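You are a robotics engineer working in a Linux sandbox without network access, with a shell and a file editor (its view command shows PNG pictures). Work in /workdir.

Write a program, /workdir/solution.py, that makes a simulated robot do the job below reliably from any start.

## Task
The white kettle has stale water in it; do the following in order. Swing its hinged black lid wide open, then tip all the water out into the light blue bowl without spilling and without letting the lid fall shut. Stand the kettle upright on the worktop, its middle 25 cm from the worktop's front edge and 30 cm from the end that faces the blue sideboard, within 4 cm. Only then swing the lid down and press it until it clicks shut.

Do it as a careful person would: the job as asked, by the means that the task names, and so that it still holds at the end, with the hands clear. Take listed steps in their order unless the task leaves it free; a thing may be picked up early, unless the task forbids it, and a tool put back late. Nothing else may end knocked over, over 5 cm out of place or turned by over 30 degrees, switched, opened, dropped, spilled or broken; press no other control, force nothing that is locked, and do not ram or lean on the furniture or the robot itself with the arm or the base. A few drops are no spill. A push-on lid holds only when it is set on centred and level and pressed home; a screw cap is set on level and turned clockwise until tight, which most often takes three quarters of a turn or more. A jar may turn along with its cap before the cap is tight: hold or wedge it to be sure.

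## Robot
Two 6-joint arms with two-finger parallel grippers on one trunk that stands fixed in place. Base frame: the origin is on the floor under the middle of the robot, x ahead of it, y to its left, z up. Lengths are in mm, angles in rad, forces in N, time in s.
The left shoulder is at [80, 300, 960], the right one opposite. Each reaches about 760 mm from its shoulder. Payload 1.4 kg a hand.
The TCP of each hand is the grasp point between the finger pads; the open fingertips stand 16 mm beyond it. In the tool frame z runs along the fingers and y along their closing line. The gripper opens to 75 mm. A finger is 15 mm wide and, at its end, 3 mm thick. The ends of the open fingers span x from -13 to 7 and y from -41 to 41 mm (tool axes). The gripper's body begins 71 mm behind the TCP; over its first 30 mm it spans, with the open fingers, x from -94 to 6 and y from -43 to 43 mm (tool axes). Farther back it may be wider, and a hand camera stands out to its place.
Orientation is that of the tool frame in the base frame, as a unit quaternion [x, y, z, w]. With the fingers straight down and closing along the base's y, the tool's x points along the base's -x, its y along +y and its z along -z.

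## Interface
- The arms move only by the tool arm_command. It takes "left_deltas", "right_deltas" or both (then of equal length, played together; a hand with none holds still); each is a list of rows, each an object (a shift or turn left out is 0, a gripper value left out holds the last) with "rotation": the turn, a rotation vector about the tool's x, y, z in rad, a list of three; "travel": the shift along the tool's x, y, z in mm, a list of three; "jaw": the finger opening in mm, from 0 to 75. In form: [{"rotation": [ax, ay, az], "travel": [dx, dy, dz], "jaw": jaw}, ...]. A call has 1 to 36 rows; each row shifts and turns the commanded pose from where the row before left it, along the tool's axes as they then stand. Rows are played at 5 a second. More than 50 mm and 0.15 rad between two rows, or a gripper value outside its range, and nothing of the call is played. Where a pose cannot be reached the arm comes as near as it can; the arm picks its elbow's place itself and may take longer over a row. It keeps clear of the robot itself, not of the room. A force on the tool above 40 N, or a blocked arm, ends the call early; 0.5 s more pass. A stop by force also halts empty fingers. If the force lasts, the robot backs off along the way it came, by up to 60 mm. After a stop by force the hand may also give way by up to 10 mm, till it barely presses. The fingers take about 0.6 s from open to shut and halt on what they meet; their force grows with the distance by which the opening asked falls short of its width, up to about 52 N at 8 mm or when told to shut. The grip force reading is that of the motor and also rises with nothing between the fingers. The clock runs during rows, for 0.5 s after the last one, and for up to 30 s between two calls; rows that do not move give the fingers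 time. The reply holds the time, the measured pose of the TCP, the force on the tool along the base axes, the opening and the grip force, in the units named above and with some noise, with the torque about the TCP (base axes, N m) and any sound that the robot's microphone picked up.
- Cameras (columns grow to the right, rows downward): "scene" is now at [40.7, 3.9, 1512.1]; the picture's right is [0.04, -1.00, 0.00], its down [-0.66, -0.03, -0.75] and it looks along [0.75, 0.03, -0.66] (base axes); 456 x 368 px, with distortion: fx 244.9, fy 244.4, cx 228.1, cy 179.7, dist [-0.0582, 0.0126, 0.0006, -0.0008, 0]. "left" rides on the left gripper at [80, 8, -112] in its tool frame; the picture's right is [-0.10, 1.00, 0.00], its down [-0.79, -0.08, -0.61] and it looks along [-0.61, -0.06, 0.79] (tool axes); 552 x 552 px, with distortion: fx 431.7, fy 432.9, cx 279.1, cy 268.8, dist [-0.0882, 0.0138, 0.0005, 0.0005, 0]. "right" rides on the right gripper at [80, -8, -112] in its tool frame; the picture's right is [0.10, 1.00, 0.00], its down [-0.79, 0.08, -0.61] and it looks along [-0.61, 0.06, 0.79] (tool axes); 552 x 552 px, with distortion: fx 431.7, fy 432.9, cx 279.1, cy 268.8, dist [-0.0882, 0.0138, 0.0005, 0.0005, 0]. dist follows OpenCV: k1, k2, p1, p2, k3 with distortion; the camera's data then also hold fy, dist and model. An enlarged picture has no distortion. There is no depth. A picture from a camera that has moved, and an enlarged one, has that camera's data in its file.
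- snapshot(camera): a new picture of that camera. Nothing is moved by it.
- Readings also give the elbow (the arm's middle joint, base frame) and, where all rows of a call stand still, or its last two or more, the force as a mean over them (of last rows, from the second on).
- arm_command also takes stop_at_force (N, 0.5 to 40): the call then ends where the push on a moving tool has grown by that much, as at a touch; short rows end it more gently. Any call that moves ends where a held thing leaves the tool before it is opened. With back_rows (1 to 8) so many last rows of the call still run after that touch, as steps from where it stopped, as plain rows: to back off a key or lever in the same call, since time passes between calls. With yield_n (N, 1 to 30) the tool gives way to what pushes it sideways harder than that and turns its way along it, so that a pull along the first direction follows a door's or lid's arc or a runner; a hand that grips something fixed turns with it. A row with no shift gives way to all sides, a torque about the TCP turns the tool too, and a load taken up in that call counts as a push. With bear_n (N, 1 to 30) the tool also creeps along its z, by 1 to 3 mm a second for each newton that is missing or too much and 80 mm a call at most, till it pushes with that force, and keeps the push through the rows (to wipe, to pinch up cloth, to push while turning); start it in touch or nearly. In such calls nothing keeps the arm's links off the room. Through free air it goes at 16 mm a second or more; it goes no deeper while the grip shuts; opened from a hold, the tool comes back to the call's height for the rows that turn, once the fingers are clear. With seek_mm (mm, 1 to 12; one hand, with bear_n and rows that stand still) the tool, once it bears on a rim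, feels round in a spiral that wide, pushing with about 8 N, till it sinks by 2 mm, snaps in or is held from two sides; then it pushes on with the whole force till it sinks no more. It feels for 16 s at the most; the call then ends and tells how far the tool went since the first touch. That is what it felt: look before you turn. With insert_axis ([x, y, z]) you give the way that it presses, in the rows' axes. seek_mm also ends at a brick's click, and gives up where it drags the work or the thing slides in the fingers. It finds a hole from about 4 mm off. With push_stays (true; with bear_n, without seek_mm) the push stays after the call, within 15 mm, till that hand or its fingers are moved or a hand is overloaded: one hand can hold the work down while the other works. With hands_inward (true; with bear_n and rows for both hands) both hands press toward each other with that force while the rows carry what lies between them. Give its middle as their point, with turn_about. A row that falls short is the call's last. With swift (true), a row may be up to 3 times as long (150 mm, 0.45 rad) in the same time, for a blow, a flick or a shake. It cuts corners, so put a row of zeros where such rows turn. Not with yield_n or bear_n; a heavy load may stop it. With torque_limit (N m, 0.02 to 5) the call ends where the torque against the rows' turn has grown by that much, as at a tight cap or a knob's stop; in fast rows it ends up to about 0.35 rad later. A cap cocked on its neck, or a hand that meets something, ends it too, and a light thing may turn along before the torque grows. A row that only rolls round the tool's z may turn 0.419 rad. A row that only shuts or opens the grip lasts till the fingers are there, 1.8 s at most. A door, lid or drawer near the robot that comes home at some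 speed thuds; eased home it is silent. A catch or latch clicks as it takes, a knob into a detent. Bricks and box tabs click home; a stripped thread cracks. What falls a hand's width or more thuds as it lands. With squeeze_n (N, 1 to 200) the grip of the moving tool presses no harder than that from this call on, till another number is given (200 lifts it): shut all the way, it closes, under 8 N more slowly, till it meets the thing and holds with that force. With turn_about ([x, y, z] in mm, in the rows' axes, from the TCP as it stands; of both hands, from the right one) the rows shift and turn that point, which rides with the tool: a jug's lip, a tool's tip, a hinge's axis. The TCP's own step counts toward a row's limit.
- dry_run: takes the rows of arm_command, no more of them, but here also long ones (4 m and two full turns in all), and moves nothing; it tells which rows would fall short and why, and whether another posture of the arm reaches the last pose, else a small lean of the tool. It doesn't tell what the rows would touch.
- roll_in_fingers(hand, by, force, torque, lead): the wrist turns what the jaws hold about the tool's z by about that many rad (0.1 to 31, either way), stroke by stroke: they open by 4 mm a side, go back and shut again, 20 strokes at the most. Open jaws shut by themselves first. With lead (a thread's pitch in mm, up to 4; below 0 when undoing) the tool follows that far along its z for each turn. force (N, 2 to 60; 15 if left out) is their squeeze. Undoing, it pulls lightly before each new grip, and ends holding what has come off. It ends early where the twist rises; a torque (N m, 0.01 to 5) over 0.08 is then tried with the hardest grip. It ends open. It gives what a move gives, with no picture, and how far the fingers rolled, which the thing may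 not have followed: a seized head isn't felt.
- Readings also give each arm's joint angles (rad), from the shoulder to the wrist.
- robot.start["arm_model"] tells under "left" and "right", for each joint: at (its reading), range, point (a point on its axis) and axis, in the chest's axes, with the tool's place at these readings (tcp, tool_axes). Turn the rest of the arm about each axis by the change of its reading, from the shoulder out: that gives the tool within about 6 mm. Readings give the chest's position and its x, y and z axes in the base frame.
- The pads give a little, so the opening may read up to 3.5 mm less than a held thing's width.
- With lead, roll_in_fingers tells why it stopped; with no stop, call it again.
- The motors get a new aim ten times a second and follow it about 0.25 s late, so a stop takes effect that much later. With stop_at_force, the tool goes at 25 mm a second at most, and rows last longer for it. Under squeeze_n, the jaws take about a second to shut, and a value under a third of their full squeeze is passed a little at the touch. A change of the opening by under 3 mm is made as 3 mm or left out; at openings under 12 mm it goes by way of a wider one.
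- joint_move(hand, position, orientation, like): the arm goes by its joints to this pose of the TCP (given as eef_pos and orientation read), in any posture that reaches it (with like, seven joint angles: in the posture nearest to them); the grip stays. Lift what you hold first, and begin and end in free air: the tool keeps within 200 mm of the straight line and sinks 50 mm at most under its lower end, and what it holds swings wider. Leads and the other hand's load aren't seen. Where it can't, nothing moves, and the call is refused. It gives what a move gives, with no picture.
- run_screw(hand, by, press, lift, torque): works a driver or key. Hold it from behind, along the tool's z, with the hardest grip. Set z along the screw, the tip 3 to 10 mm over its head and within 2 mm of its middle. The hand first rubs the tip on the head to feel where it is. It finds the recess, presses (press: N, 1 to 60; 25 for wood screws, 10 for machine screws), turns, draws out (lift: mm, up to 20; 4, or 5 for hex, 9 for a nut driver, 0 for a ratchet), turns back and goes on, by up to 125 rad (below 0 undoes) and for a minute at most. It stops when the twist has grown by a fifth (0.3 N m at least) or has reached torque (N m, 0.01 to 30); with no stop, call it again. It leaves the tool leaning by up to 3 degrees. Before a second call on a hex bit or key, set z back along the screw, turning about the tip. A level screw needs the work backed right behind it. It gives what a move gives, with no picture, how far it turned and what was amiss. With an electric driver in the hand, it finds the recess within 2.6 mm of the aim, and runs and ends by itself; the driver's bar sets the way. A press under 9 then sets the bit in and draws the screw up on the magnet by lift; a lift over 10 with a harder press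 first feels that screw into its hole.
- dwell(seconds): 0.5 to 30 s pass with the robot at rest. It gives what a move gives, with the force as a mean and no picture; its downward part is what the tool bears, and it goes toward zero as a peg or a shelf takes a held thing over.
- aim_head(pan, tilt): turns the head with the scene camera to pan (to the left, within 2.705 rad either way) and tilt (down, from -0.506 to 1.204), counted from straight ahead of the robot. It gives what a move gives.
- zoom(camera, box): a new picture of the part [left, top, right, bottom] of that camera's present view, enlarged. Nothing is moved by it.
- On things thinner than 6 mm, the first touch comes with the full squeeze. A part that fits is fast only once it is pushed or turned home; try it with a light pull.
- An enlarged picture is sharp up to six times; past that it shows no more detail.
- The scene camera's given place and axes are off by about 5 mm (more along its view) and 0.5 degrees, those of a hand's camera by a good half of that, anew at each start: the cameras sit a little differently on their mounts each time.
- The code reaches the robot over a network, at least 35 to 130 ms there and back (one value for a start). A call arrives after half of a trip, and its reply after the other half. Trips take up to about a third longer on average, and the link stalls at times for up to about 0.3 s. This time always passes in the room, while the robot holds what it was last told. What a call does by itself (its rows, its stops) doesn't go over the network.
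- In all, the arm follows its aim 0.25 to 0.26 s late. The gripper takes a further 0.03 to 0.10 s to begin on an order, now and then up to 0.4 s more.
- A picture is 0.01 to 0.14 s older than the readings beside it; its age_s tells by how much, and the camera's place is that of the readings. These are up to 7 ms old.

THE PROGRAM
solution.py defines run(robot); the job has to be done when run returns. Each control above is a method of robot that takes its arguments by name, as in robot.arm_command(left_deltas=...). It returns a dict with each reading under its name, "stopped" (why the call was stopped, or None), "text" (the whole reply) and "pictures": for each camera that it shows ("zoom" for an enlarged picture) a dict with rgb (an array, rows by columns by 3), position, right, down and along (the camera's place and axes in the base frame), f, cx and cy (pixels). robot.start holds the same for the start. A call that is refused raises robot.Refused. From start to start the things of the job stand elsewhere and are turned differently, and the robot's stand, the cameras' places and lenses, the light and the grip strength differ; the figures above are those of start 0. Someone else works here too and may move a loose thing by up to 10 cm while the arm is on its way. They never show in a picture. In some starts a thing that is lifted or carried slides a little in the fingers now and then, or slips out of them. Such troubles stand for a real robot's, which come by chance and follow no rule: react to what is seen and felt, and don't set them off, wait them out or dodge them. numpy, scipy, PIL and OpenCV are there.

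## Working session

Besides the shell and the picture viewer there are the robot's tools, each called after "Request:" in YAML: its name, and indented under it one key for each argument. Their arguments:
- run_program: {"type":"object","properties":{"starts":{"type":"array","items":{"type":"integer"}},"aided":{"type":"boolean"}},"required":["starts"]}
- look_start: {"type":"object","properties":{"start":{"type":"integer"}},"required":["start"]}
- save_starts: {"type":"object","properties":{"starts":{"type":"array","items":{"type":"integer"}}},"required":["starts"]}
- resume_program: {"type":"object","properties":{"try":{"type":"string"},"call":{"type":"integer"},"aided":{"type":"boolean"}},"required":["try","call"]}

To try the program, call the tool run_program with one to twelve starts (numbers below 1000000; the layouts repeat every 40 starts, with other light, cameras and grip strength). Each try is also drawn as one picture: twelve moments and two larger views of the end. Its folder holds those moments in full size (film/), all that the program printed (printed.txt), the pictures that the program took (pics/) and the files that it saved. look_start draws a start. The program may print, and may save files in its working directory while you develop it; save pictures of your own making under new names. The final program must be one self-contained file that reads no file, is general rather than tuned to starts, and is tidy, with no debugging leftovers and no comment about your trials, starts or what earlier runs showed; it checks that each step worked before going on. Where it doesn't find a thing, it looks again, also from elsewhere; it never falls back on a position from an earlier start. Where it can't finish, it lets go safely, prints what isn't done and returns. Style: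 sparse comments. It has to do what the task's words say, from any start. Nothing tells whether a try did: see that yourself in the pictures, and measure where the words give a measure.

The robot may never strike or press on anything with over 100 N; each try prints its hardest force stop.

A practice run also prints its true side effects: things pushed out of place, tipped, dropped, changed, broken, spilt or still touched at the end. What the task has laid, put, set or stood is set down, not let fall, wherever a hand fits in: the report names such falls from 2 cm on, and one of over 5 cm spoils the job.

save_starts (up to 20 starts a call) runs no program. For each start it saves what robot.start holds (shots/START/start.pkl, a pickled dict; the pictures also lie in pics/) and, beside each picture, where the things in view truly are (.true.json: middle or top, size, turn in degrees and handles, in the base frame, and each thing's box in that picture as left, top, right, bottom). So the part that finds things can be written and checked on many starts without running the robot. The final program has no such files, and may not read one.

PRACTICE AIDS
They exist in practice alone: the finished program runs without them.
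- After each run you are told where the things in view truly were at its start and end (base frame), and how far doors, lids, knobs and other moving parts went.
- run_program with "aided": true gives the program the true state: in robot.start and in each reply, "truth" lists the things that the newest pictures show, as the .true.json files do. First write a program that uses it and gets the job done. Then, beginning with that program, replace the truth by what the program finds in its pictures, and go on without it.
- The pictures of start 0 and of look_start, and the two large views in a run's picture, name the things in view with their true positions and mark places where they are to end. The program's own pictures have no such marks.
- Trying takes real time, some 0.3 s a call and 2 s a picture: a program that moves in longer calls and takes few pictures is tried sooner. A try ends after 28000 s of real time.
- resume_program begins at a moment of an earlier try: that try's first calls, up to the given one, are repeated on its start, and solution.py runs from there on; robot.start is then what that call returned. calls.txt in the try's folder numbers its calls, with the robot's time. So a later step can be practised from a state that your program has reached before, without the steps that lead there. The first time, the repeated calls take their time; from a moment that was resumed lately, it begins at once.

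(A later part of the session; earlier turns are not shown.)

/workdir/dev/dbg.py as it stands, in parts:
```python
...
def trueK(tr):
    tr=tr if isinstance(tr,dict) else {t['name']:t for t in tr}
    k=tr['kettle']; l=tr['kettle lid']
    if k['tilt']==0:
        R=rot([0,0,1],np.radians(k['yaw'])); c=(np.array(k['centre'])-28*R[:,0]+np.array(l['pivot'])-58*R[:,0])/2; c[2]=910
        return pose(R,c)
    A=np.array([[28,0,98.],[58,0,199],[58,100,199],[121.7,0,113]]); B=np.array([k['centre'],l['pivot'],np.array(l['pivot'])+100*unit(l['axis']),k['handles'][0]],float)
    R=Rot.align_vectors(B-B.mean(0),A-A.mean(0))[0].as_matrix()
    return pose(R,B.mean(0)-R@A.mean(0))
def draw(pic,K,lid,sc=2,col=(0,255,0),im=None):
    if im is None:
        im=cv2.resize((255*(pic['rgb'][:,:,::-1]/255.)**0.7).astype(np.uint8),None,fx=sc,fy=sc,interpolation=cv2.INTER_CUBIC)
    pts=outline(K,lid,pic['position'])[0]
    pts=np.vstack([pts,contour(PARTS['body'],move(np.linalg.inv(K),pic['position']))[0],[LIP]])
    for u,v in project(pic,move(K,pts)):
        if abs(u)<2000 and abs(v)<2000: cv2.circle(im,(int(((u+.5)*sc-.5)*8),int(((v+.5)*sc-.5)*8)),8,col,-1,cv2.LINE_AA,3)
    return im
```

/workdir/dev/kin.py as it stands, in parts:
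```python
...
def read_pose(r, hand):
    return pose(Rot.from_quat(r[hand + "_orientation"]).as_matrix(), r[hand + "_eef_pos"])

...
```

View /workdir/view/a.png

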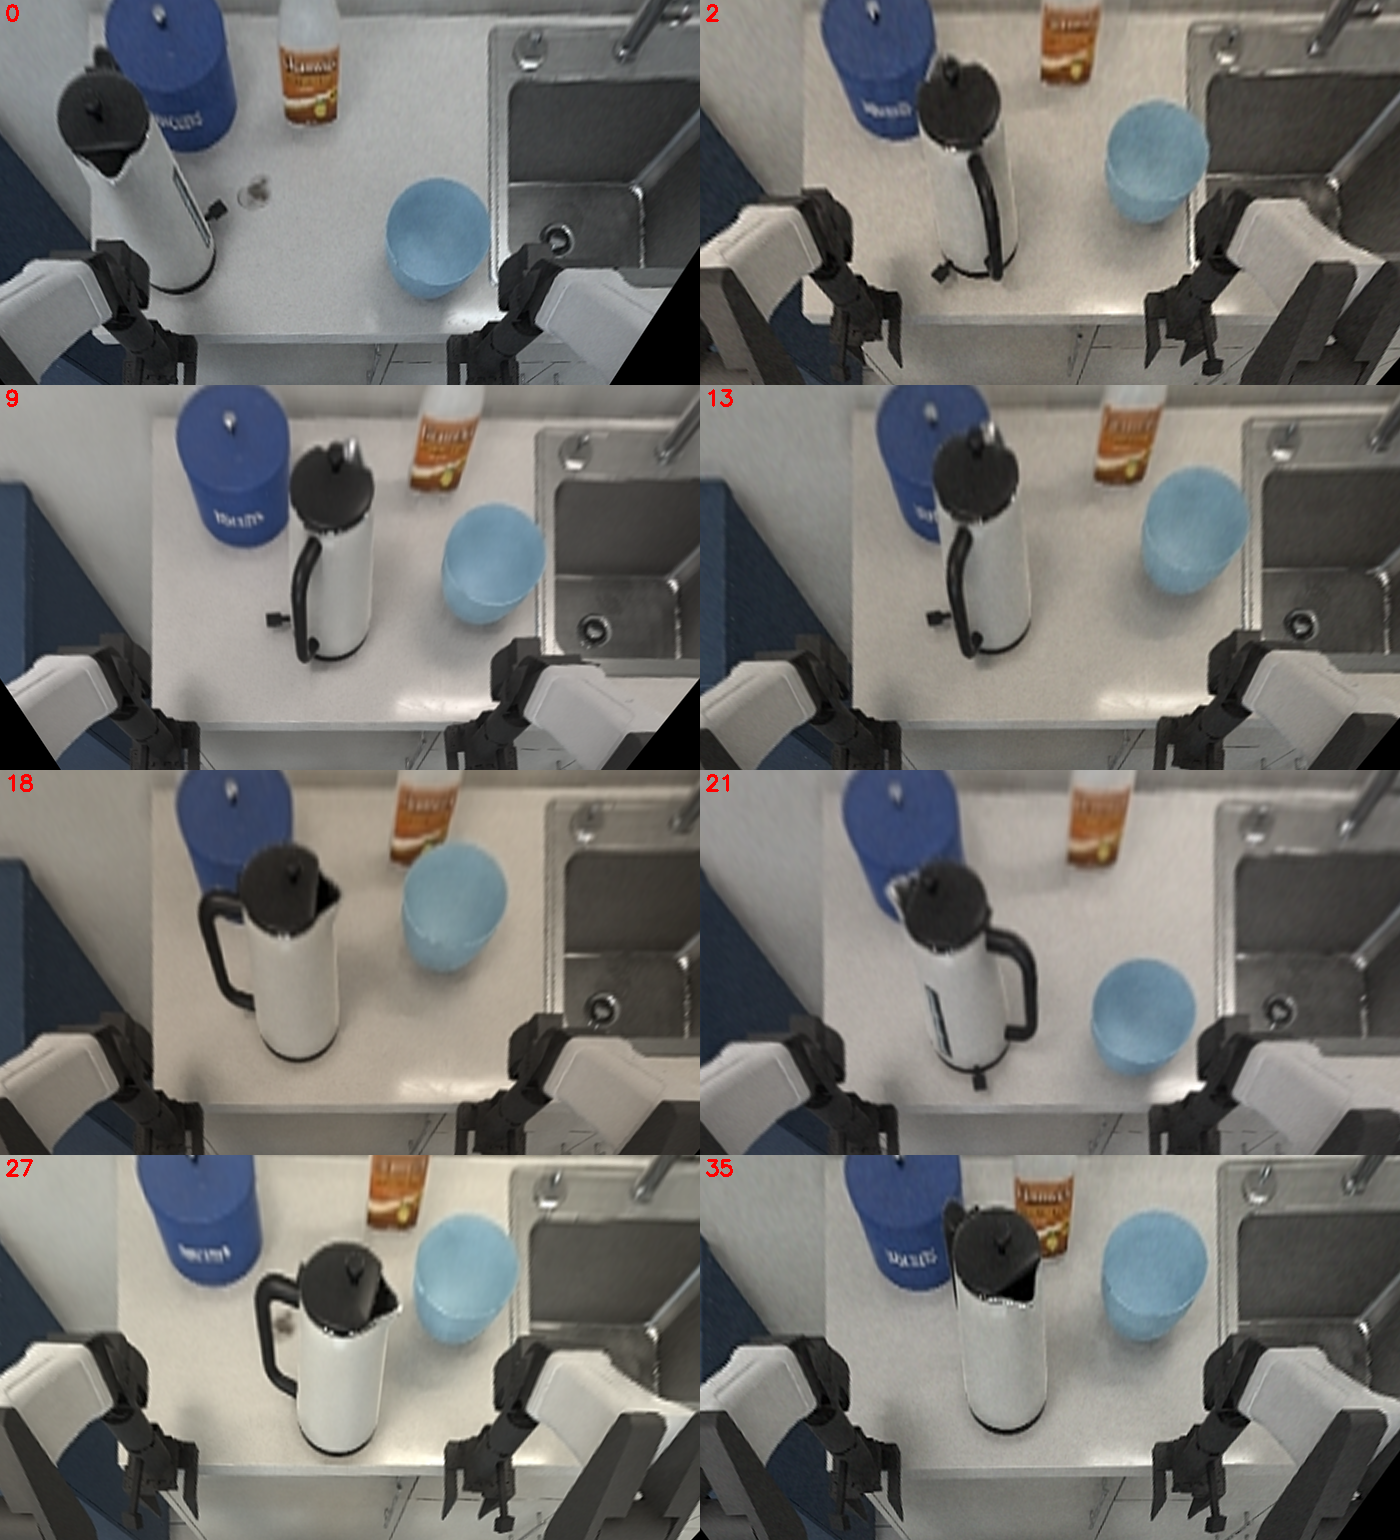

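```bash
cd /workdir; mkdir -p src; cat > src/a_geo.py <<'EOF'
"""Opens the kettle, empties it into the bowl, stands it on its place and clicks the lid shut.

Lengths are in mm, angles in rad, poses are 4 x 4 matrices in the base frame. The kettle's own
frame has its origin under its axis, z up and x toward the handle.
"""
import itertools
import time

import cv2
import numpy as np
from scipy.ndimage import gaussian_filter1d, map_coordinates
from scipy.spatial.transform import Rotation

X, Y, Z = np.eye(3)
DEG = np.pi / 180


class Setback(Exception):
    """A step did not work out; the scene has to be looked at afresh."""


# ---------------------------------------------------------------- geometry

def unit(v):
    return v / (np.linalg.norm(v, axis=-1, keepdims=True) + 1e-9)


def level(angle):
    return np.stack([np.cos(angle), np.sin(angle), 0 * angle], -1)


def rot(axis, angle):
    return Rotation.from_rotvec(np.asarray(axis) * angle).as_matrix()


def pose(R=np.eye(3), p=(0, 0, 0)):
    T = np.eye(4)
    T[:3, :3], T[:3, 3] = R, p
    return T


def move(T, pts):
    return np.asarray(pts) @ np.swapaxes(T[..., :3, :3], -1, -2) + (T[..., None, :3, 3] if T.ndim > 2 and np.ndim(pts) > 1 else T[..., :3, 3])


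def shifted(T, by):
    return pose(p=by) @ T


def backed(T, distance):
    return T @ pose(p=-distance * Z)


def turn_between(A, B):
    return Rotation.from_matrix(A[:3, :3].T @ B[:3, :3]).as_rotvec()


def gap(A, B):
    return np.linalg.norm(B[:3, 3] - A[:3, 3]), np.linalg.norm(turn_between(A, B))


def blend(A, B, u):
    return pose(A[:3, :3] @ rot(turn_between(A, B), u), A[:3, 3] + (B[:3, 3] - A[:3, 3]) * u)


def eased(n):
    u = np.arange(1, n + 1) / n
    return u * u * (3 - 2 * u)


def line(A, B, step=20, turn=0.1):
    distance, angle = gap(A, B)
    return [blend(A, B, u) for u in eased(int(np.ceil(1.5 * max(distance / step, angle / turn, 1))))]


def wrap(angle):
    return (angle + np.pi) % (2 * np.pi) - np.pi


def yaw_of(T):
    return np.arctan2(T[1, 0], T[0, 0])


def tilt_of(T):
    return np.arccos(np.clip(T[2, 2], -1, 1))


def pointing(azimuth, down):
    """Tool axes with the fingers toward an azimuth, dipped by an angle, the camera below them."""
    return rot(Z, azimuth) @ rot(Y, np.pi / 2 + down)


# ---------------------------------------------------------------- the arms

SIDE = {"left": -1.0, "right": 1.0}
UPPER, FORE, FORE_BEND, WRIST = 264.0, 252.2, 0.2402, 74.0
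TCP_OFF = np.array([44.0, 0.0, 166.3])
LIMITS = np.array([[-2.583, 3.019], [-1.536, 2.059], [0.035, 3.054],
                   [-1.536, 1.536], [0.035, 3.107], [-2.059, 2.059]])
GIVE = np.array([0, 0.12, 0.21, 0.8, 0.8, 0.8]) / 1000  # joint sag in rad per mm of the kettle's lever
HAND_BALLS = np.array([[-3, 27, 5, 12], [-3, -27, 5, 12], [-10, 25, -25, 19], [-10, -25, -25, 19],
                       [-20, 22, -55, 27], [-20, -22, -55, 27], [-22, 18, -86, 30], [-22, -18, -86, 30],
                       [-66, 18, -86, 30], [-66, -18, -86, 30], [-44, 0, -125, 38], [-50, 0, -166, 45],
                       [-95, 0, -166, 38], [30, 0, -112, 13], [55, 0, -112, 13], [80, 0, -112, 20]], float)
FINGER_BALLS = 6


def arm_foot(hand):
    return np.array([60, -300 * SIDE[hand], 960.0])


def forward(hand, q):
    s = SIDE[hand]
    pitch = q[1] + q[2] + q[3]
    angles = np.array([np.pi / 2, q[1], q[1] + q[2] - FORE_BEND, pitch])
    links = np.array([20, UPPER, FORE, WRIST])
    wrist = arm_foot(hand) + level(s * q[0]) * (links @ np.sin(angles)) + Z * (links @ np.cos(angles))
    R = rot(Z, s * q[0]) @ rot(Y, pitch) @ rot(X, s * (q[4] - np.pi / 2)) @ rot(Z, s * q[5])
    return pose(R, wrist + R @ TCP_OFF)


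def inverse(hand, T):
    """Joint angles and the places of shoulder, elbow and the two wrist joints, for poses [..., 4, 4]."""
    s, R = SIDE[hand], T[..., :3, :3]
    wrist = T[..., :3, 3] - R @ TCP_OFF
    d = wrist - arm_foot(hand)
    azimuth = np.arctan2(d[..., 1], d[..., 0])
    out = level(azimuth)
    ahead, side = (np.einsum("...i,...ij->...j", v, R) for v in (out, np.cross(Z, out)))
    pitch = wrap(np.arctan2(ahead[..., 2], R[..., 2, 2]) - 2) + 2
    r = np.hypot(d[..., 0], d[..., 1]) - 20 - WRIST * np.sin(pitch)
    h = d[..., 2] - WRIST * np.cos(pitch)
    bend = np.arccos(np.clip((r * r + h * h - UPPER ** 2 - FORE ** 2) / (2 * UPPER * FORE), -1, 1))
    lean = np.arctan2(r, h) - np.arctan2(FORE * np.sin(bend), UPPER + FORE * np.cos(bend))
    q = np.stack([s * azimuth, lean, bend + FORE_BEND, pitch - lean - bend - FORE_BEND,
                  np.pi / 2 - s * np.arcsin(np.clip(side[..., 2], -1, 1)),
                  s * np.arctan2(side[..., 0], side[..., 1])], -1)
    shoulder = arm_foot(hand) + 20 * out
    elbow = shoulder + UPPER * (np.sin(lean)[..., None] * out + np.cos(lean)[..., None] * Z)
    return q, np.stack([shoulder, elbow, shoulder + r[..., None] * out + h[..., None] * Z, wrist], -2)


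def sag(hand, T, centre):
    """How far the joints give under the kettle's weight, borne at a point of the tool's frame."""
    q, joints = inverse(hand, T)
    out = level(SIDE[hand] * q[..., 0])
    side, pitch = np.cross(Z, out), q[..., 1:4].sum(-1, keepdims=True)
    axes = np.stack([0 * side, side, side, side, SIDE[hand] * (np.cos(pitch) * out - np.sin(pitch) * Z),
                     SIDE[hand] * T[..., :3, 2]], -2)
    levers = move(T, centre)[..., None, :] - joints[..., [0, 0, 1, 2, 3, 3], :]
    return GIVE * (np.cross(levers, -Z) * axes).sum(-1)


def arm_balls(hand, T):
    """Centres and radii of balls that cover the hand and the arm."""
    joints = inverse(hand, T)[1]
    along = [joints[..., i, :] * (1 - u) + joints[..., i + 1, :] * u
             for i, n in enumerate((5, 6, 2)) for u in np.arange(n) / n]
    centres = np.concatenate([move(T, HAND_BALLS[:, :3]), np.stack(along, -2)], -2)
    return centres, np.r_[HAND_BALLS[:, 3], np.full(len(along), 44.0)]


EOF
cat > src/b_model.py <<'EOF'
# ---------------------------------------------------------------- the things

TOP = 910.0
SLAB = 30.0
BOWL = np.array([[45, 0], [66, 17], [80, 40], [88, 65], [90, 82.0]])
BODY = np.array([[78, 0], [78, 30], [61.5, 196.0]])
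HINGE = np.array([58.0, 0, 199])
KNOB = np.array([-16.0, 0, 222])
LIP = np.array([-81.0, 0, 196])
SWITCH = np.array([52.0, -97, 22])
BAR = np.array([121.5, 0, 140])
WEIGHT_AT = np.array([8.0, 0, 75])
MIDDLE = np.array([14.0, 0, 0])
OPEN = 82 * DEG
THICK = 23.0  # of the handle, and of the knob


def rounded(points, step, blur):
    points = np.asarray(points, float)
    s = np.r_[0, np.cumsum(np.linalg.norm(np.diff(points, axis=0), axis=1))]
    t = np.linspace(0, s[-1], int(s[-1] / step) + 2)
    return gaussian_filter1d(np.column_stack([np.interp(t, s, c) for c in points.T]), blur / step, axis=0, mode="nearest")


def revolved(profile, n=73):
    return profile[:, None, :1] * level(np.linspace(0, 2 * np.pi, n)) + profile[:, None, 1:] * Z


def with_normals(grid):
    return grid, unit(np.cross(np.gradient(grid, axis=1), np.gradient(grid, axis=0)))


def black_parts():
    a = np.linspace(0, 2 * np.pi, 25)[:, None]
    across = np.cross(Y, unit(np.gradient(HANDLE, axis=0)))
    handle = HANDLE[:, None] + 11.4 * (np.cos(a) * across[:, None] + np.sin(a) * Y)
    dome = [[58.8 * u, 208.9 - 7.5 * u * u] for u in np.linspace(1, 0.01, 8)]
    lid = revolved(rounded([[53, 195], [58.8, 195]] + dome, 1.5, 1.2))
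    lid[..., 0] = np.maximum(lid[..., 0], -42.1 + 0.02 * lid[..., 0])
    knob = revolved(rounded([[4.6, 207], [4.6, 216], [11.2, 219.5], [11.2, 225.5], [0.1, 227.5]], 0.7, 1.5), 25)
    ring = revolved(rounded([[73, 0], [78, 0], [78, 15.3]], 1.5, 1))
    return {"handle": with_normals(handle), "lid": with_normals(lid),
            "knob": with_normals(knob + KNOB * X), "ring": with_normals(ring)}


HANDLE = rounded([[52, 0, 176], [120.9, 0, 181.7], [128.1, 0, 45.8], [66, 0, 35]], 1, 21)
HANDLE = HANDLE[np.linspace(0, len(HANDLE) - 1, 49).astype(int)]
PARTS = black_parts()
BOWL_SHELL = with_normals(revolved(rounded(BOWL, 2, 5)))
KETTLE_BALLS = np.vstack(
    [np.c_[revolved(np.array([[64, 14], [60, 60], [56, 105], [51, 150], [48, 184]]), 13)[:, 1:].reshape(-1, 3), np.full(60, 15)],
     np.c_[HANDLE[12:40:4], np.full(7, 13)], [[*SWITCH, 20], [*LIP + 6 * X, 8], [50, 0, 262, 55]]])


def standing(x, y, yaw):
    return pose(rot(Z, yaw), (x, y, TOP))


def swing(angle):
    R = rot(Y, angle)
    return pose(R, HINGE - R @ HINGE)


def depth_in(pts, lid):
    """Rough signed distances of points in the kettle's frame from its body, its handle and its lid."""
    x, y, z = np.moveaxis(pts, -1, 0)
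    body = np.maximum(np.hypot(x, y) - np.interp(z, BODY[:, 1], BODY[:, 0]), np.maximum(-z, z - 196))
    path = HANDLE[[0, 10, 14, 18, 31, 35, 39, 48], ::2]
    d, ab = pts[..., None, ::2] - path[:-1], np.diff(path, axis=0)
    t = np.clip((d * ab).sum(-1) / (ab * ab).sum(-1), 0, 1)
    handle = np.hypot(np.linalg.norm(d - t[..., None] * ab, axis=-1).min(-1), y) - 11.3
    x, y, z = np.moveaxis(move(swing(-lid), pts), -1, 0)
    r, k = np.hypot(x, y), np.hypot(x - KNOB[0], y)
    plate = np.max([r - 58.8, -43 - x, 195 - z, z - 208.9 + 5.5 * np.minimum(r / 59, 1) ** 2], axis=0)
    knob = np.minimum(np.maximum(k - 11, abs(z - 222) - 4), np.maximum(k - 5, abs(z - 212) - 8))
    return body, handle, np.minimum(plate, knob)


def contour(part, eye):
    """Points and outward normals where a surface turns away from the eye."""
    P, N = part
    facing = (N * (P - eye)).sum(-1)
    pts, normals = [], []
    for a, b in ((np.s_[:-1], np.s_[1:]), (np.s_[:, :-1], np.s_[:, 1:])):
        hit = facing[a] * facing[b] < 0
        w = (facing[a][hit] / (facing[a][hit] - facing[b][hit]))[:, None]
        pts.append(P[a][hit] * (1 - w) + P[b][hit] * w)
        normals.append(N[a][hit] * (1 - w) + N[b][hit] * w)
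    pts, normals = np.vstack(pts), np.vstack(normals)
    keep = np.unique(np.round(pts / 3), axis=0, return_index=True)[1]
    return pts[keep], unit(normals[keep])


def outline(K, lid, eye):
    """The visible outline of the kettle's black parts in its frame: points, normals, tangents, names."""
    eye = move(np.linalg.inv(K), eye)
    pts, normals, names = [], [], []
    for name, part in PARTS.items():
        S = swing(lid if name in ("lid", "knob") else 0)
        p, n = contour(part, move(np.linalg.inv(S), eye))
        pts.append(move(S, p))
        normals.append(n @ S[:3, :3].T)
        names += [name] * len(p)
    out = level(np.arange(72) * 5 * DEG)
    seam = out * 78 + 15.3 * Z
    seam = seam[(out * unit(eye - seam)).sum(1) > 0.3]
    pts, normals = np.vstack(pts + [seam]), np.vstack(normals + [np.tile(Z, (len(seam), 1))])
    names = np.array(names + ["seam"] * len(seam))
    ray, steps = unit(eye - pts), np.arange(-200, 200, 4.0)
    body, handle, plate = depth_in((pts + 2 * normals)[:, None] + ray[:, None] * steps[:, None], lid)
    hit = np.minimum(body, np.minimum(handle, plate)) < -0.3
    nearest = len(steps) - 1 - np.argmax(hit[:, ::-1], axis=1)
    on_white = (body[np.arange(len(pts)), nearest] < -0.3) | (names == "seam")
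    seen = (~hit.any(1) | on_white & (steps[nearest] < 6)) & (depth_in(pts, lid)[0] > -1.5)
    tangents = unit(np.cross(normals, np.where((names == "seam")[:, None], pts * [1, 1, 0], ray)))
    return pts[seen], normals[seen], tangents[seen], names[seen]


EOF
cat > src/c_vis.py <<'EOF'
# ---------------------------------------------------------------- seeing

def project(pic, pts):
    d = pts - np.asarray(pic["position"])
    depth = np.maximum(d @ pic["along"], 1.0)
    x, y = d @ pic["right"] / depth, d @ pic["down"] / depth
    if pic.get("dist") is not None:
        k1, k2, p1, p2, k3 = pic["dist"]
        r2 = x * x + y * y
        g = 1 + r2 * (k1 + r2 * (k2 + r2 * k3))
        x, y = x * g + 2 * p1 * x * y + p2 * (r2 + 2 * x * x), y * g + p1 * (r2 + 2 * y * y) + 2 * p2 * x * y
    return np.stack([pic["f"] * x + pic["cx"], pic.get("fy", pic["f"]) * y + pic["cy"]], -1)


def sample(image, uv):
    return map_coordinates(image, [uv[..., 1], uv[..., 0]], order=1, cval=np.nan)


def masked(pic, image):
    return np.where(pic["hidden"], np.nan, image) if "hidden" in pic else image


def blurred(pic):
    return cv2.GaussianBlur(pic["rgb"].astype(np.float32), (0, 0), 0.8)


def lightness(pic):
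    return masked(pic, np.log(blurred(pic).max(2) + 25))


def hide(pic, centres, radii):
    """Marks what these balls cover in the picture as not to be used."""
    mask = pic.get("hidden", np.zeros(pic["rgb"].shape[:2], bool)).astype(np.uint8)
    depths = (centres - pic["position"]) @ pic["along"]
    for (u, v), radius, depth in zip(project(pic, centres), radii, depths):
        if depth > 100 and max(abs(u), abs(v)) < 5000:
            cv2.circle(mask, (int(u), int(v)), int(pic["f"] * radius / depth), 1, -1)
    pic["hidden"] = mask > 0


def mean_seen(values, axis=-1):
    """Mean in which unseen samples count for a little less than nothing was found there."""
    seen = np.isfinite(values)
    return np.nansum(values, axis) / (0.7 * seen.sum(axis) + 0.3 * seen.shape[axis])


def flat_grid(xs, ys):
    return np.stack(np.meshgrid(xs, ys, [TOP], indexing="ij"), -1).reshape(-1, 3)


def find_worktop(pic):
    """The frame of the worktop's front corner by the sideboard (x to the back, y off its end), or None."""
    light, eye = lightness(pic), np.asarray(pic["position"])

    def drop(pts, outward):
        step = sample(light, project(pic, pts - 4 * outward)) - sample(light, project(pic, pts + 4 * outward))
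        return np.tanh(step / 0.15)

    along = np.arange(-350, 330, 6.0)[:, None]
    xs, slants = np.arange(330, 640, 1.0), np.arange(-8, 8.1, 0.5) * DEG
    scores = []
    for slant in slants:
        back = level(slant)
        edge = xs[:, None, None] * X + along * np.cross(Z, back) + TOP * Z
        scores.append(mean_seen(drop(edge, -back) + drop(edge - SLAB * Z, -back)))
    i, j = np.unravel_index(np.argmax(scores), np.shape(scores))
    front = pose(rot(Z, slants[i]), (xs[j], 0, TOP))
    ys = np.arange(200, 700, 1.0)
    edge = move(front, ys[:, None, None] * Y + np.arange(10, 330, 5.0)[:, None] * X)
    inside = sample(light, project(pic, edge - 8 * front[:3, 1]))
    plain = abs(inside - np.nanmedian(sample(light, project(pic, move(front, flat_grid(range(10, 200, 10), range(-150, 250, 10)) - TOP * Z))))) < 0.45
    beyond = sample(light, project(pic, edge - 4 * front[:3, 1])) - sample(light, project(pic, edge + 4 * front[:3, 1]))
    ends = mean_seen(np.tanh(beyond / 0.4) * plain)
    info = (scores[i][j], ends.max())
    return front @ pose(p=ys[np.argmax(ends)] * Y), info


def blueness(pic):
    """Near 1 on the bowl's light blue, near 0 on everything else."""
    rgb = blurred(pic) + 4
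    grey = rgb[rgb.min(2) > np.percentile(rgb.min(2), 55)]
    r, g, b = np.moveaxis(np.log(rgb / np.median(grey, axis=0)), -1, 0)
    blue = np.clip((b - r) / 0.3, 0, 1)
    return masked(pic, blue * np.clip(((g - r) / np.maximum(b - r, 0.1) - 0.4) / 0.15, 0, 1) * np.clip((g + 1.0) / 0.3, 0, 1))


def bowl_outline(place, eye):
    out = level(np.arange(72) * 5 * DEG)
    rim = BOWL[-1, 0] * out + BOWL[-1, 1] * Z
    far = (out * unit(eye - place - rim)).sum(1) < 0.1
    pts, normals = contour(BOWL_SHELL, eye - place)
    return np.vstack([rim[far], pts]), np.vstack([out[far], normals])


def find_bowl(pic, places):
    """The best of the places for the bowl, refined, and how well it fits (0 to 1)."""
    blue, eye = blueness(pic), np.asarray(pic["position"])
    disc = revolved(np.array([[20, 82], [50, 82], [75, 82.0]]), 17).reshape(-1, 3)
    place = places[np.argmax(mean_seen(sample(blue, project(pic, places[:, None] + disc))))]
    for reach, step, band in ((36, 4, 8), (6, 1, 3)):
        pts, normals = bowl_outline(place, eye)
        offsets = np.arange(-reach, reach + 1, step)
        near = flat_grid(place[0] + offsets, place[1] + offsets)
        inner, outer = (sample(blue, project(pic, near[:, None] + pts + s * band * normals)) for s in (-1, 1))
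        scores = mean_seen(inner - outer)
        place = near[np.argmax(scores)]
    return place, scores.max()


def kettle_spots(pic, places, count=3):
    """The places that look most like a white body between a dark top and a dark foot."""
    light = lightness(pic)
    light = np.clip((light - np.nanpercentile(light, 75) + 0.55) / 0.35, -1, 1)
    toward = np.arctan2(*(np.asarray(pic["position"]) - places).T[1::-1])[:, None]

    def shade(radius, height, spread):
        pts = places[:, None] + radius * level(toward + np.linspace(-spread, spread, 11)) + height * Z
        return mean_seen(sample(light, project(pic, pts)))

    white = shade(66, 160, 1) + shade(71, 100, 1) + shade(77, 45, 1) + shade(98, 0, 1)
    scores = white / 2 - shade(42, 200, 2.8) - shade(20, 200, 2.8) - shade(78, 7, 1)
    spots = []
    for _ in range(count):
        spots.append(places[np.argmax(scores)])
        scores[np.linalg.norm(places - spots[-1], axis=1) < 60] = -9
    return spots


def contrast(image, pic, pts, normals, offsets, band):
    inner, outer = (sample(image, project(pic, offsets[:, None] + pts + s * band * normals)) for s in (-1, 1))
    return mean_seen(np.clip(outer - inner, -0.5, 0.5))


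def guess_kettle(pic, spot):
    """Coarse poses and lid angles for a kettle near the spot, the likeliest first."""
    image, guesses = lightness(pic), []
    offsets = flat_grid(range(-20, 21, 4), range(-20, 21, 4)) - TOP * Z
    for yaw, lid in itertools.product(np.arange(24) * 15 * DEG, (0, OPEN)):
        K = standing(*spot[:2], yaw)
        pts, normals, _, _ = outline(K, lid, pic["position"])
        scores = contrast(image, pic, move(K, pts), normals @ K[:3, :3].T, offsets, 5) * len(pts) ** 0.3
        guesses.append((scores.max(), shifted(K, offsets[np.argmax(scores)]), lid))
    return [guess[1:] for guess in sorted(guesses, key=lambda guess: -guess[0])]


def find_edges(image, uv, n, reach):
    """The offset along n of the best dark-to-light edge at each point, and its strength."""
    s = np.arange(-reach - 2, reach + 2.1, 0.5)
    v = sample(image, uv[:, None] + n[:, None] * s[:, None])
    s, rows = s[3:-3], np.arange(len(uv))
    rise = np.nan_to_num(v[:, 6:] - v[:, :-6])
    best = np.argmax(np.minimum(rise, 0.5 + 0.3 * rise) * (1 - 0.4 * (s / reach) ** 2), axis=1)
    slope = np.nan_to_num(np.exp(v[:, 5:-1]) - np.exp(v[:, 1:-5]))
    near = abs(np.arange(len(s)) - best[:, None]) <= 3
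    peak = np.clip(np.argmax(np.where(near, slope, -1), axis=1), 1, len(s) - 2)
    a, b, c = (slope[rows, peak + i] for i in (-1, 0, 1))
    return s[peak] + 0.5 * np.clip(0.5 * (a - c) / np.minimum(a - 2 * b + c, -1e-6), -1, 1), rise[rows, best]


def fit_kettle(pic, K0, lid0, spread, about, search=0):
    """Refines pose and lid angle on the picture's edges; also gives the share of the outline found.

    spread tells how far off the guess may be: in shift, in turn about the given point, in lid angle.
    search is how many pixels the whole outline may be off in the picture.
    """
    image, spread, x = lightness(pic), np.asarray(spread, float), np.zeros(7)

    def placed(y):
        R = rot(y[3:6] * spread[3:6], 1)
        return pose(R, about - R @ about + y[:3] * spread[:3]) @ K0, lid0 + y[6] * spread[6]

    for reach in (12, 8, 5, 3, 3):
        K, lid = placed(x)
        pts, normals, tangents, names = outline(K, lid, pic["position"])
        uv = project(pic, move(K, pts))
        n = unit((project(pic, move(K, pts + tangents)) - uv)[:, ::-1] * [1, -1])
        n *= np.sign(((project(pic, move(K, pts + normals)) - uv) * n).sum(1, keepdims=True))
        offset = np.zeros(2)
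        if search and reach == 12:
            g = np.arange(-search, search + 1, 3.0)
            grid = np.stack(np.meshgrid(g, g), -1).reshape(-1, 1, 2)
            rise = sample(image, uv + grid + 4 * n) - sample(image, uv + grid - 4 * n)
            offset = grid[np.argmax(np.clip(np.nan_to_num(rise), -0.6, 0.6).sum(1)), 0]
        d, strength = find_edges(image, uv + offset, n, reach)
        target, weight = uv + offset + n * d[:, None], np.clip((strength - 0.12) / 0.3, 0, 1)
        hinged = np.isin(names, ("lid", "knob"))[:, None]

        def misses(y):
            T, angle = placed(y)
            return ((project(pic, move(T, np.where(hinged, move(swing(angle - lid), pts), pts))) - target) * n).sum(1)

        for i in range(6):
            r = misses(x)
            J = np.column_stack([(misses(x + e * 1e-3) - r) / 1e-3 for e in np.eye(7)])
            w = weight / (1 + (r / (reach / 4 + (np.linalg.norm(offset) + reach) / 4 ** i)) ** 2) ** 2 / 9
            x = x - np.linalg.solve(J.T @ (J * w[:, None]) + np.eye(7), J.T @ (w * r) + x)
    found = ((abs(misses(x)) < 2) & (weight > 0.3)).sum()
    return *placed(x), found / (np.isfinite(sample(image, uv)).sum() + 10)


EOF
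cat > dev/lib.py <<'EOF'
import pickle,sys,json,glob,os
for f in sorted(glob.glob('/workdir/src/[a-y]_*.py')): exec(compile(open(f).read(),f,'exec'))
np.set_printoptions(precision=3,suppress=True,linewidth=200)
def sheet(ims,cols,w=456,out='/workdir/view/a.png'):
    ims=[cv2.resize(i,(w,int(i.shape[0]*w/i.shape[1])),interpolation=cv2.INTER_AREA if i.shape[1]>w else cv2.INTER_CUBIC) for i in ims]
    while len(ims)%cols: ims.append(ims[0]*0)
    rows=[]
    for r in range(len(ims)//cols):
        g=ims[r*cols:r*cols+cols]; h=max(i.shape[0] for i in g)
        rows.append(np.hstack([np.pad(i,((0,h-i.shape[0]),(0,0),(0,0))) for i in g]))
    cv2.imwrite(out,np.vstack(rows))
def trueK(tr):
    tr=tr if isinstance(tr,dict) else {t['name']:t for t in tr}
    k=tr['kettle']; l=tr['kettle lid']
    if k['tilt']==0 and k['centre'][2]<1010:
        R=rot(Z,np.radians(k['yaw'])); c=(np.array(k['centre'])-28*R[:,0]+np.array(l['pivot'])-58*R[:,0])/2; c[2]=910
        return pose(R,c)
    A=np.array([[28,0,98.],[58,0,199],[58,100,199],[121.7,0,113]]); B=np.array([k['centre'],l['pivot'],np.array(l['pivot'])+100*unit(np.array(l['axis'])),k['handles'][0]],float)
    R=Rotation.align_vectors(B-B.mean(0),A-A.mean(0))[0].as_matrix()
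    return pose(R,B.mean(0)-R@A.mean(0))
def canvas(pic,sc=2,tag=''):
    im=(255*(pic['rgb'][:,:,::-1]/255.)**0.7).astype(np.uint8)
    if 'hidden' in pic: im[pic['hidden'],2]=np.minimum(255,im[pic['hidden'],2].astype(int)+60)
    im=cv2.resize(im,None,fx=sc,fy=sc,interpolation=cv2.INTER_CUBIC); cv2.putText(im,str(tag),(5,25),0,.4*sc,(0,0,255),2); return im
def dots(im,pic,pts,col=(0,255,0)):
    sc=im.shape[1]/pic['rgb'].shape[1]
    for u,v in project(pic,pts):
        if abs(u)<2000 and abs(v)<2000: cv2.circle(im,(int(((u+.5)*sc-.5)*8),int(((v+.5)*sc-.5)*8)),10,col,-1,cv2.LINE_AA,3)
    return im
def draw(im,pic,K,lid,col=(0,255,0)):
    return dots(im,pic,move(K,np.vstack([outline(K,lid,pic['position'])[0],[LIP]])),col)
def readT(r,h): return pose(Rotation.from_quat(r[h+'_orientation']).as_matrix(),r[h+'_eef_pos'])
def shots():
    for s in range(40):
        if not os.path.exists(f'/workdir/shots/{s}/start.pkl'): continue
        t=json.load(open(f'/workdir/shots/{s}/pics/000_scene.true.json'))
        if isinstance(t,dict): t=t.get('things',t)
        yield s,pickle.load(open(f'/workdir/shots/{s}/start.pkl','rb')),{x['name']:x for x in t}
EOF
cat > /tmp/t1.py <<'EOF'
exec(open('/workdir/dev/lib.py').read())
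ims=[]; out={}
for s,st,tr in shots():
    pic=dict(st['pictures']['scene'])
    for h in SIDE:
        c,r=arm_balls(h,readT(st,h)); hide(pic,c,r+8)
    t0=time.time(); W,info=find_worktop(pic); t1=time.time()
    places=flat_grid(np.arange(480,900,8.),np.arange(-500,420,8.))
    B,sb=find_bowl(pic,places); t2=time.time()
    spots=kettle_spots(pic,places); t3=time.time()
    K0=trueK(tr); g=guess_kettle(pic,spots[0]); t4=time.time()
    out[s]=dict(K=K0,B=tr['bowl']['centre'],W=W)
    print(s,'W',W[:2,3].round(),round(yaw_of(W)/DEG,1),np.round(info,2),'B',(B-tr['bowl']['centre'])[:2].round(),round(sb,2),'spot',(spots[0]-K0[:3,3])[:2].round(),'guess',[((k[:2,3]-K0[:2,3]).round().tolist(),round(wrap(yaw_of(k)-yaw_of(K0))/DEG),round(l,1)) for k,l in g[:2]],np.round(np.diff([t0,t1,t2,t3,t4]),1))
    if s in (0,2,18,27):
        im=canvas(pic,2,s); draw(im,pic,*g[0]); dots(im,pic,B+bowl_outline(B,np.array(pic['position']))[0],(0,0,255)); dots(im,pic,move(W,np.r_[np.arange(0,600,20)[:,None]*X,np.arange(-700,0,20)[:,None]*Y]),(255,0,255)); ims.append(im)
sheet(ims,2,912); pickle.dump(out,open('/workdir/dev/layouts.pkl','wb'))
EOF
python3 /tmp/t1.py
```

```text
0 W [432. 470.] 0.0 [1.35 0.28] B [6. 5.] 0.66 spot [ 7. 16.] guess [([3.0, 12.0], 8, 0), ([-1.0, 12.0], 38, 0)] [0.4 0.1 0.1 1.3]
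1 W [423. 459.] 0.0 [1.3  0.31] B [-5.  8.] 0.65 spot [-5. 16.] guess [([-5.0, 12.0], -2, 0), ([-5.0, 8.0], 133, 0)] [0.3 0.1 0.1 1.6]
2 W [472. 251.] 0.0 [1.17 0.11] B [-9.  3.] 0.45 spot [1. 0.] guess [([-3.0, -4.0], -5, 0), ([-3.0, 20.0], 10, 0)] [0.4 0.1 0.1 1.5]
3 W [470. 260.] 0.5 [1.15 0.11] B [-9.  3.] 0.42 spot [-10.   2.] guess [([-10.0, -2.0], -2, 0), ([-10.0, -6.0], -47, 0)] [0.5 0.1 0.1 1.6]
4 W [437. 459.] -0.5 [1.16 0.3 ] B [2. 6.] 0.56 spot [3. 5.] guess [([3.0, 5.0], -2, 0), ([3.0, 5.0], -152, 0)] [0.4 0.1 0.1 1.4]
5 W [437. 460.] 0.5 [1.47 0.34] B [17.  4.] 0.49 spot [22. 10.] guess [([18.0, 6.0], 0, 0), ([18.0, 6.0], -165, 0)] [0.3 0.1 0.1 1.6]
7 W [422. 453.] 0.5 [1.44 0.29] B [-1.  2.] 0.56 spot [0. 5.] guess [([-4.0, 9.0], -2, 0), ([-4.0, 9.0], -92, 0)] [0.3 0.1 0.1 1.1]
8 W [474. 337.] 0.5 [1.24 0.22] B [ 3. -3.] 0.56 spot [-1. -1.] guess [([-5.0, -1.0], -5, 0), ([-1.0, -9.0], 10, 0)] [0.3 0.1 0.1 1.4]
9 W [427. 347.] 0.0 [1.5  0.47] B [-6.  7.] 0.53 spot [ 1. -2.] guess [([-3.0, -10.0], -6, 0), ([-3.0, -2.0], -51, 0)] [0.4 0.1 0.1 1.3]
10 W [481. 455.] 0.0 [1.19 0.13] B [5. 2.] 0.52 spot [12.  6.] guess [([8.0, -2.0], -6, 0), ([4.0, 2.0], -171, 0)] [0.3 0.1 0.1 1.2]
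11 W [413. 445.] 0.5 [0.95 0.31] B [-11.  10.] 0.5 spot [-15.  10.] guess [([-15.0, 10.0], -6, 0), ([-15.0, 6.0], -111, 0)] [0.3 0.1 0.1 1.6]
12 W [436. 444.] 0.0 [1.39 0.33] B [ 10. -13.] 0.66 spot [14. -3.] guess [([14.0, -11.0], -5, 0), ([10.0, -7.0], 145, 0)] [0.3 0.1 0.1 1.4]
13 W [427. 345.] 0.5 [1.45 0.44] B [ 5. -2.] 0.49 spot [ 8. -2.] guess [([4.0, -2.0], 3, 0), ([4.0, -2.0], 3, 1.4)] [0.3 0.1 0.1 1.2]
14 W [441. 460.] -0.5 [1.31 0.28] B [6. 3.] 0.5 spot [10.  5.] guess [([6.0, 5.0], 3, 0), ([6.0, 5.0], 168, 0)] [0.3 0.1 0.1 1.2]
15 W [430. 451.] -0.5 [1.39 0.29] B [-5.  0.] 0.51 spot [ 4. -0.] guess [([0.0, 4.0], 4, 0), ([0.0, -0.0], -161, 0)] [0.3 0.1 0.1 1.2]
16 W [421. 448.] 0.0 [1.4  0.33] B [-8.  2.] 0.59 spot [-6.  1.] guess [([-6.0, -3.0], 5, 0), ([-6.0, -3.0], 5, 1.4)] [0.3 0.1 0.1 1.6]
17 W [426. 449.] 0.5 [1.26 0.34] B [4. 3.] 0.67 spot [-3.  2.] guess [([-3.0, 2.0], -2, 0), ([-3.0, 2.0], -47, 0)] [0.5 0.1 0.1 1.5]
18 W [433. 345.] 0.0 [1.37 0.47] B [ 8. -7.] 0.49 spot [  7. -10.] guess [([7.0, -10.0], 4, 0), ([3.0, -10.0], -86, 0)] [0.5 0.1 0.1 1.4]
19 W [428. 409.] 0.0 [1.35 0.32] B [1. 5.] 0.67 spot [ 5. 11.] guess [([5.0, -1.0], -6, 0), ([1.0, 7.0], -171, 0)] [0.3 0.1 0.1 1.3]
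20 W [478. 221.] 0.5 [1.25 0.14] B [4. 0.] 0.49 spot [ 2. -5.] guess [([-2.0, -1.0], -2, 0), ([-2.0, -5.0], -47, 0)] [0.3 0.1 0.1 1.3]
21 W [428. 402.] 0.5 [1.07 0.37] B [5. 0.] 0.57 spot [4. 6.] guess [([4.0, 6.0], 5, 0), ([4.0, 6.0], 5, 1.4)] [0.4 0.1 0.1 1.1]
22 W [433. 345.] 0.5 [1.51 0.51] B [12. -5.] 0.53 spot [ 9. -6.] guess [([1.0, -2.0], 8, 0), ([1.0, -2.0], 53, 0)] [0.3 0.1 0.1 1.4]
23 W [429. 354.] -0.5 [1.35 0.33] B [-4.  1.] 0.5 spot [3. 5.] guess [([-1.0, 5.0], 0, 0), ([-1.0, 9.0], -90, 0)] [0.4 0.1 0.1 1.2]
24 W [432. 400.] -0.5 [1.16 0.38] B [ 1. -7.] 0.54 spot [-5. -8.] guess [([-5.0, -8.0], 2, 0), ([-5.0, -8.0], -58, 0)] [0.3 0.1 0.1 1.1]
25 W [469. 200.] 0.5 [1.26 0.14] B [-10.  -4.] 0.45 spot [-4. -2.] guess [([-8.0, -10.0], -2, 0), ([-8.0, -10.0], -2, 1.4)] [0.3 0.1 0.1 1.1]
26 W [440. 457.] 0.0 [1.35 0.3 ] B [12.  3.] 0.55 spot [15.  4.] guess [([11.0, 0.0], -6, 0), ([15.0, 4.0], 9, 0)] [0.3 0.1 0.1 1.2]
27 W [479. 414.] 0.0 [1.01 0.15] B [2. 9.] 0.48 spot [5. 3.] guess [([1.0, 7.0], 0, 0), ([1.0, 7.0], -90, 0)] [0.3 0.1 0.1 1.2]
28 W [464. 225.] 0.5 [1.31 0.13] B [-9.  8.] 0.58 spot [-16.  13.] guess [([-16.0, 13.0], -2, 0), ([-16.0, 9.0], 88, 0)] [0.5 0.1 0.1 1.1]
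29 W [435. 470.] -0.5 [1.18 0.3 ] B [ 2. 11.] 0.54 spot [ 1. 13.] guess [([-3.0, 13.0], -2, 0), ([1.0, 17.0], -77, 0)] [0.3 0.1 0.1 1.1]
30 W [427. 452.] 0.0 [1.27 0.26] B [-3.  8.] 0.55 spot [ 0. 12.] guess [([-4.0, 4.0], -1, 0), ([0.0, 8.0], -1, 1.4)] [0.3 0.1 0.1 1.1]
31 W [481. 254.] 0.5 [0.93 0.13] B [6. 3.] 0.59 spot [9. 5.] guess [([5.0, 9.0], -3, 0), ([-3.0, -3.0], 12, 0)] [0.3 0.1 0.1 1.1]
32 W [475. 413.] 0.5 [1.02 0.16] B [4. 3.] 0.52 spot [8. 6.] guess [([4.0, 6.0], -2, 0), ([4.0, 6.0], -2, 1.4)] [0.3 0.1 0.1 1.1]
33 W [490. 615.] 0.0 [1.16 0.12] B [14.  4.] 0.51 spot [15.  5.] guess [([7.0, 9.0], -24, 0), ([11.0, 5.0], 21, 0)] [0.3 0.1 0.1 1.1]
34 W [425. 458.] 0.5 [1.4  0.31] B [2. 6.] 0.59 spot [3. 7.] guess [([3.0, 15.0], 6, 0), ([-1.0, 7.0], -159, 0)] [0.3 0.1 0.1 1.2]
35 W [468. 394.] 1.0 [1.21 0.27] B [ 3. -2.] 0.53 spot [-6. -5.] guess [([-6.0, -5.0], -51, 0), ([-6.0, -5.0], -6, 0)] [0.4 0.1 0.1 1.3]
36 W [475. 245.] 0.0 [1.26 0.21] B [ 0. -1.] 0.43 spot [2. 4.] guess [([-2.0, -0.0], -1, 0), ([-2.0, -0.0], -1, 1.4)] [0.3 0.1 0.1 1.2]
37 W [437. 465.] 0.0 [1.16 0.28] B [9. 3.] 0.55 spot [16.  6.] guess [([12.0, 6.0], -3, 0), ([12.0, 6.0], -3, 1.4)] [0.3 0.1 0.1 1.2]
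38 W [475. 250.] 0.5 [1.2  0.26] B [ 1. -5.] 0.48 spot [ 1. -9.] guess [([1.0, -9.0], 9, 0), ([-3.0, -9.0], -6, 0)] [0.3 0.1 0.1 1.2]
39 W [436. 348.] 0.0 [1.45 0.27] B [6. 3.] 0.59 spot [ 7. -1.] guess [([11.0, -1.0], 6, 0), ([7.0, -9.0], -9, 0)] [0.6 0.1 0.1 1.9]
```

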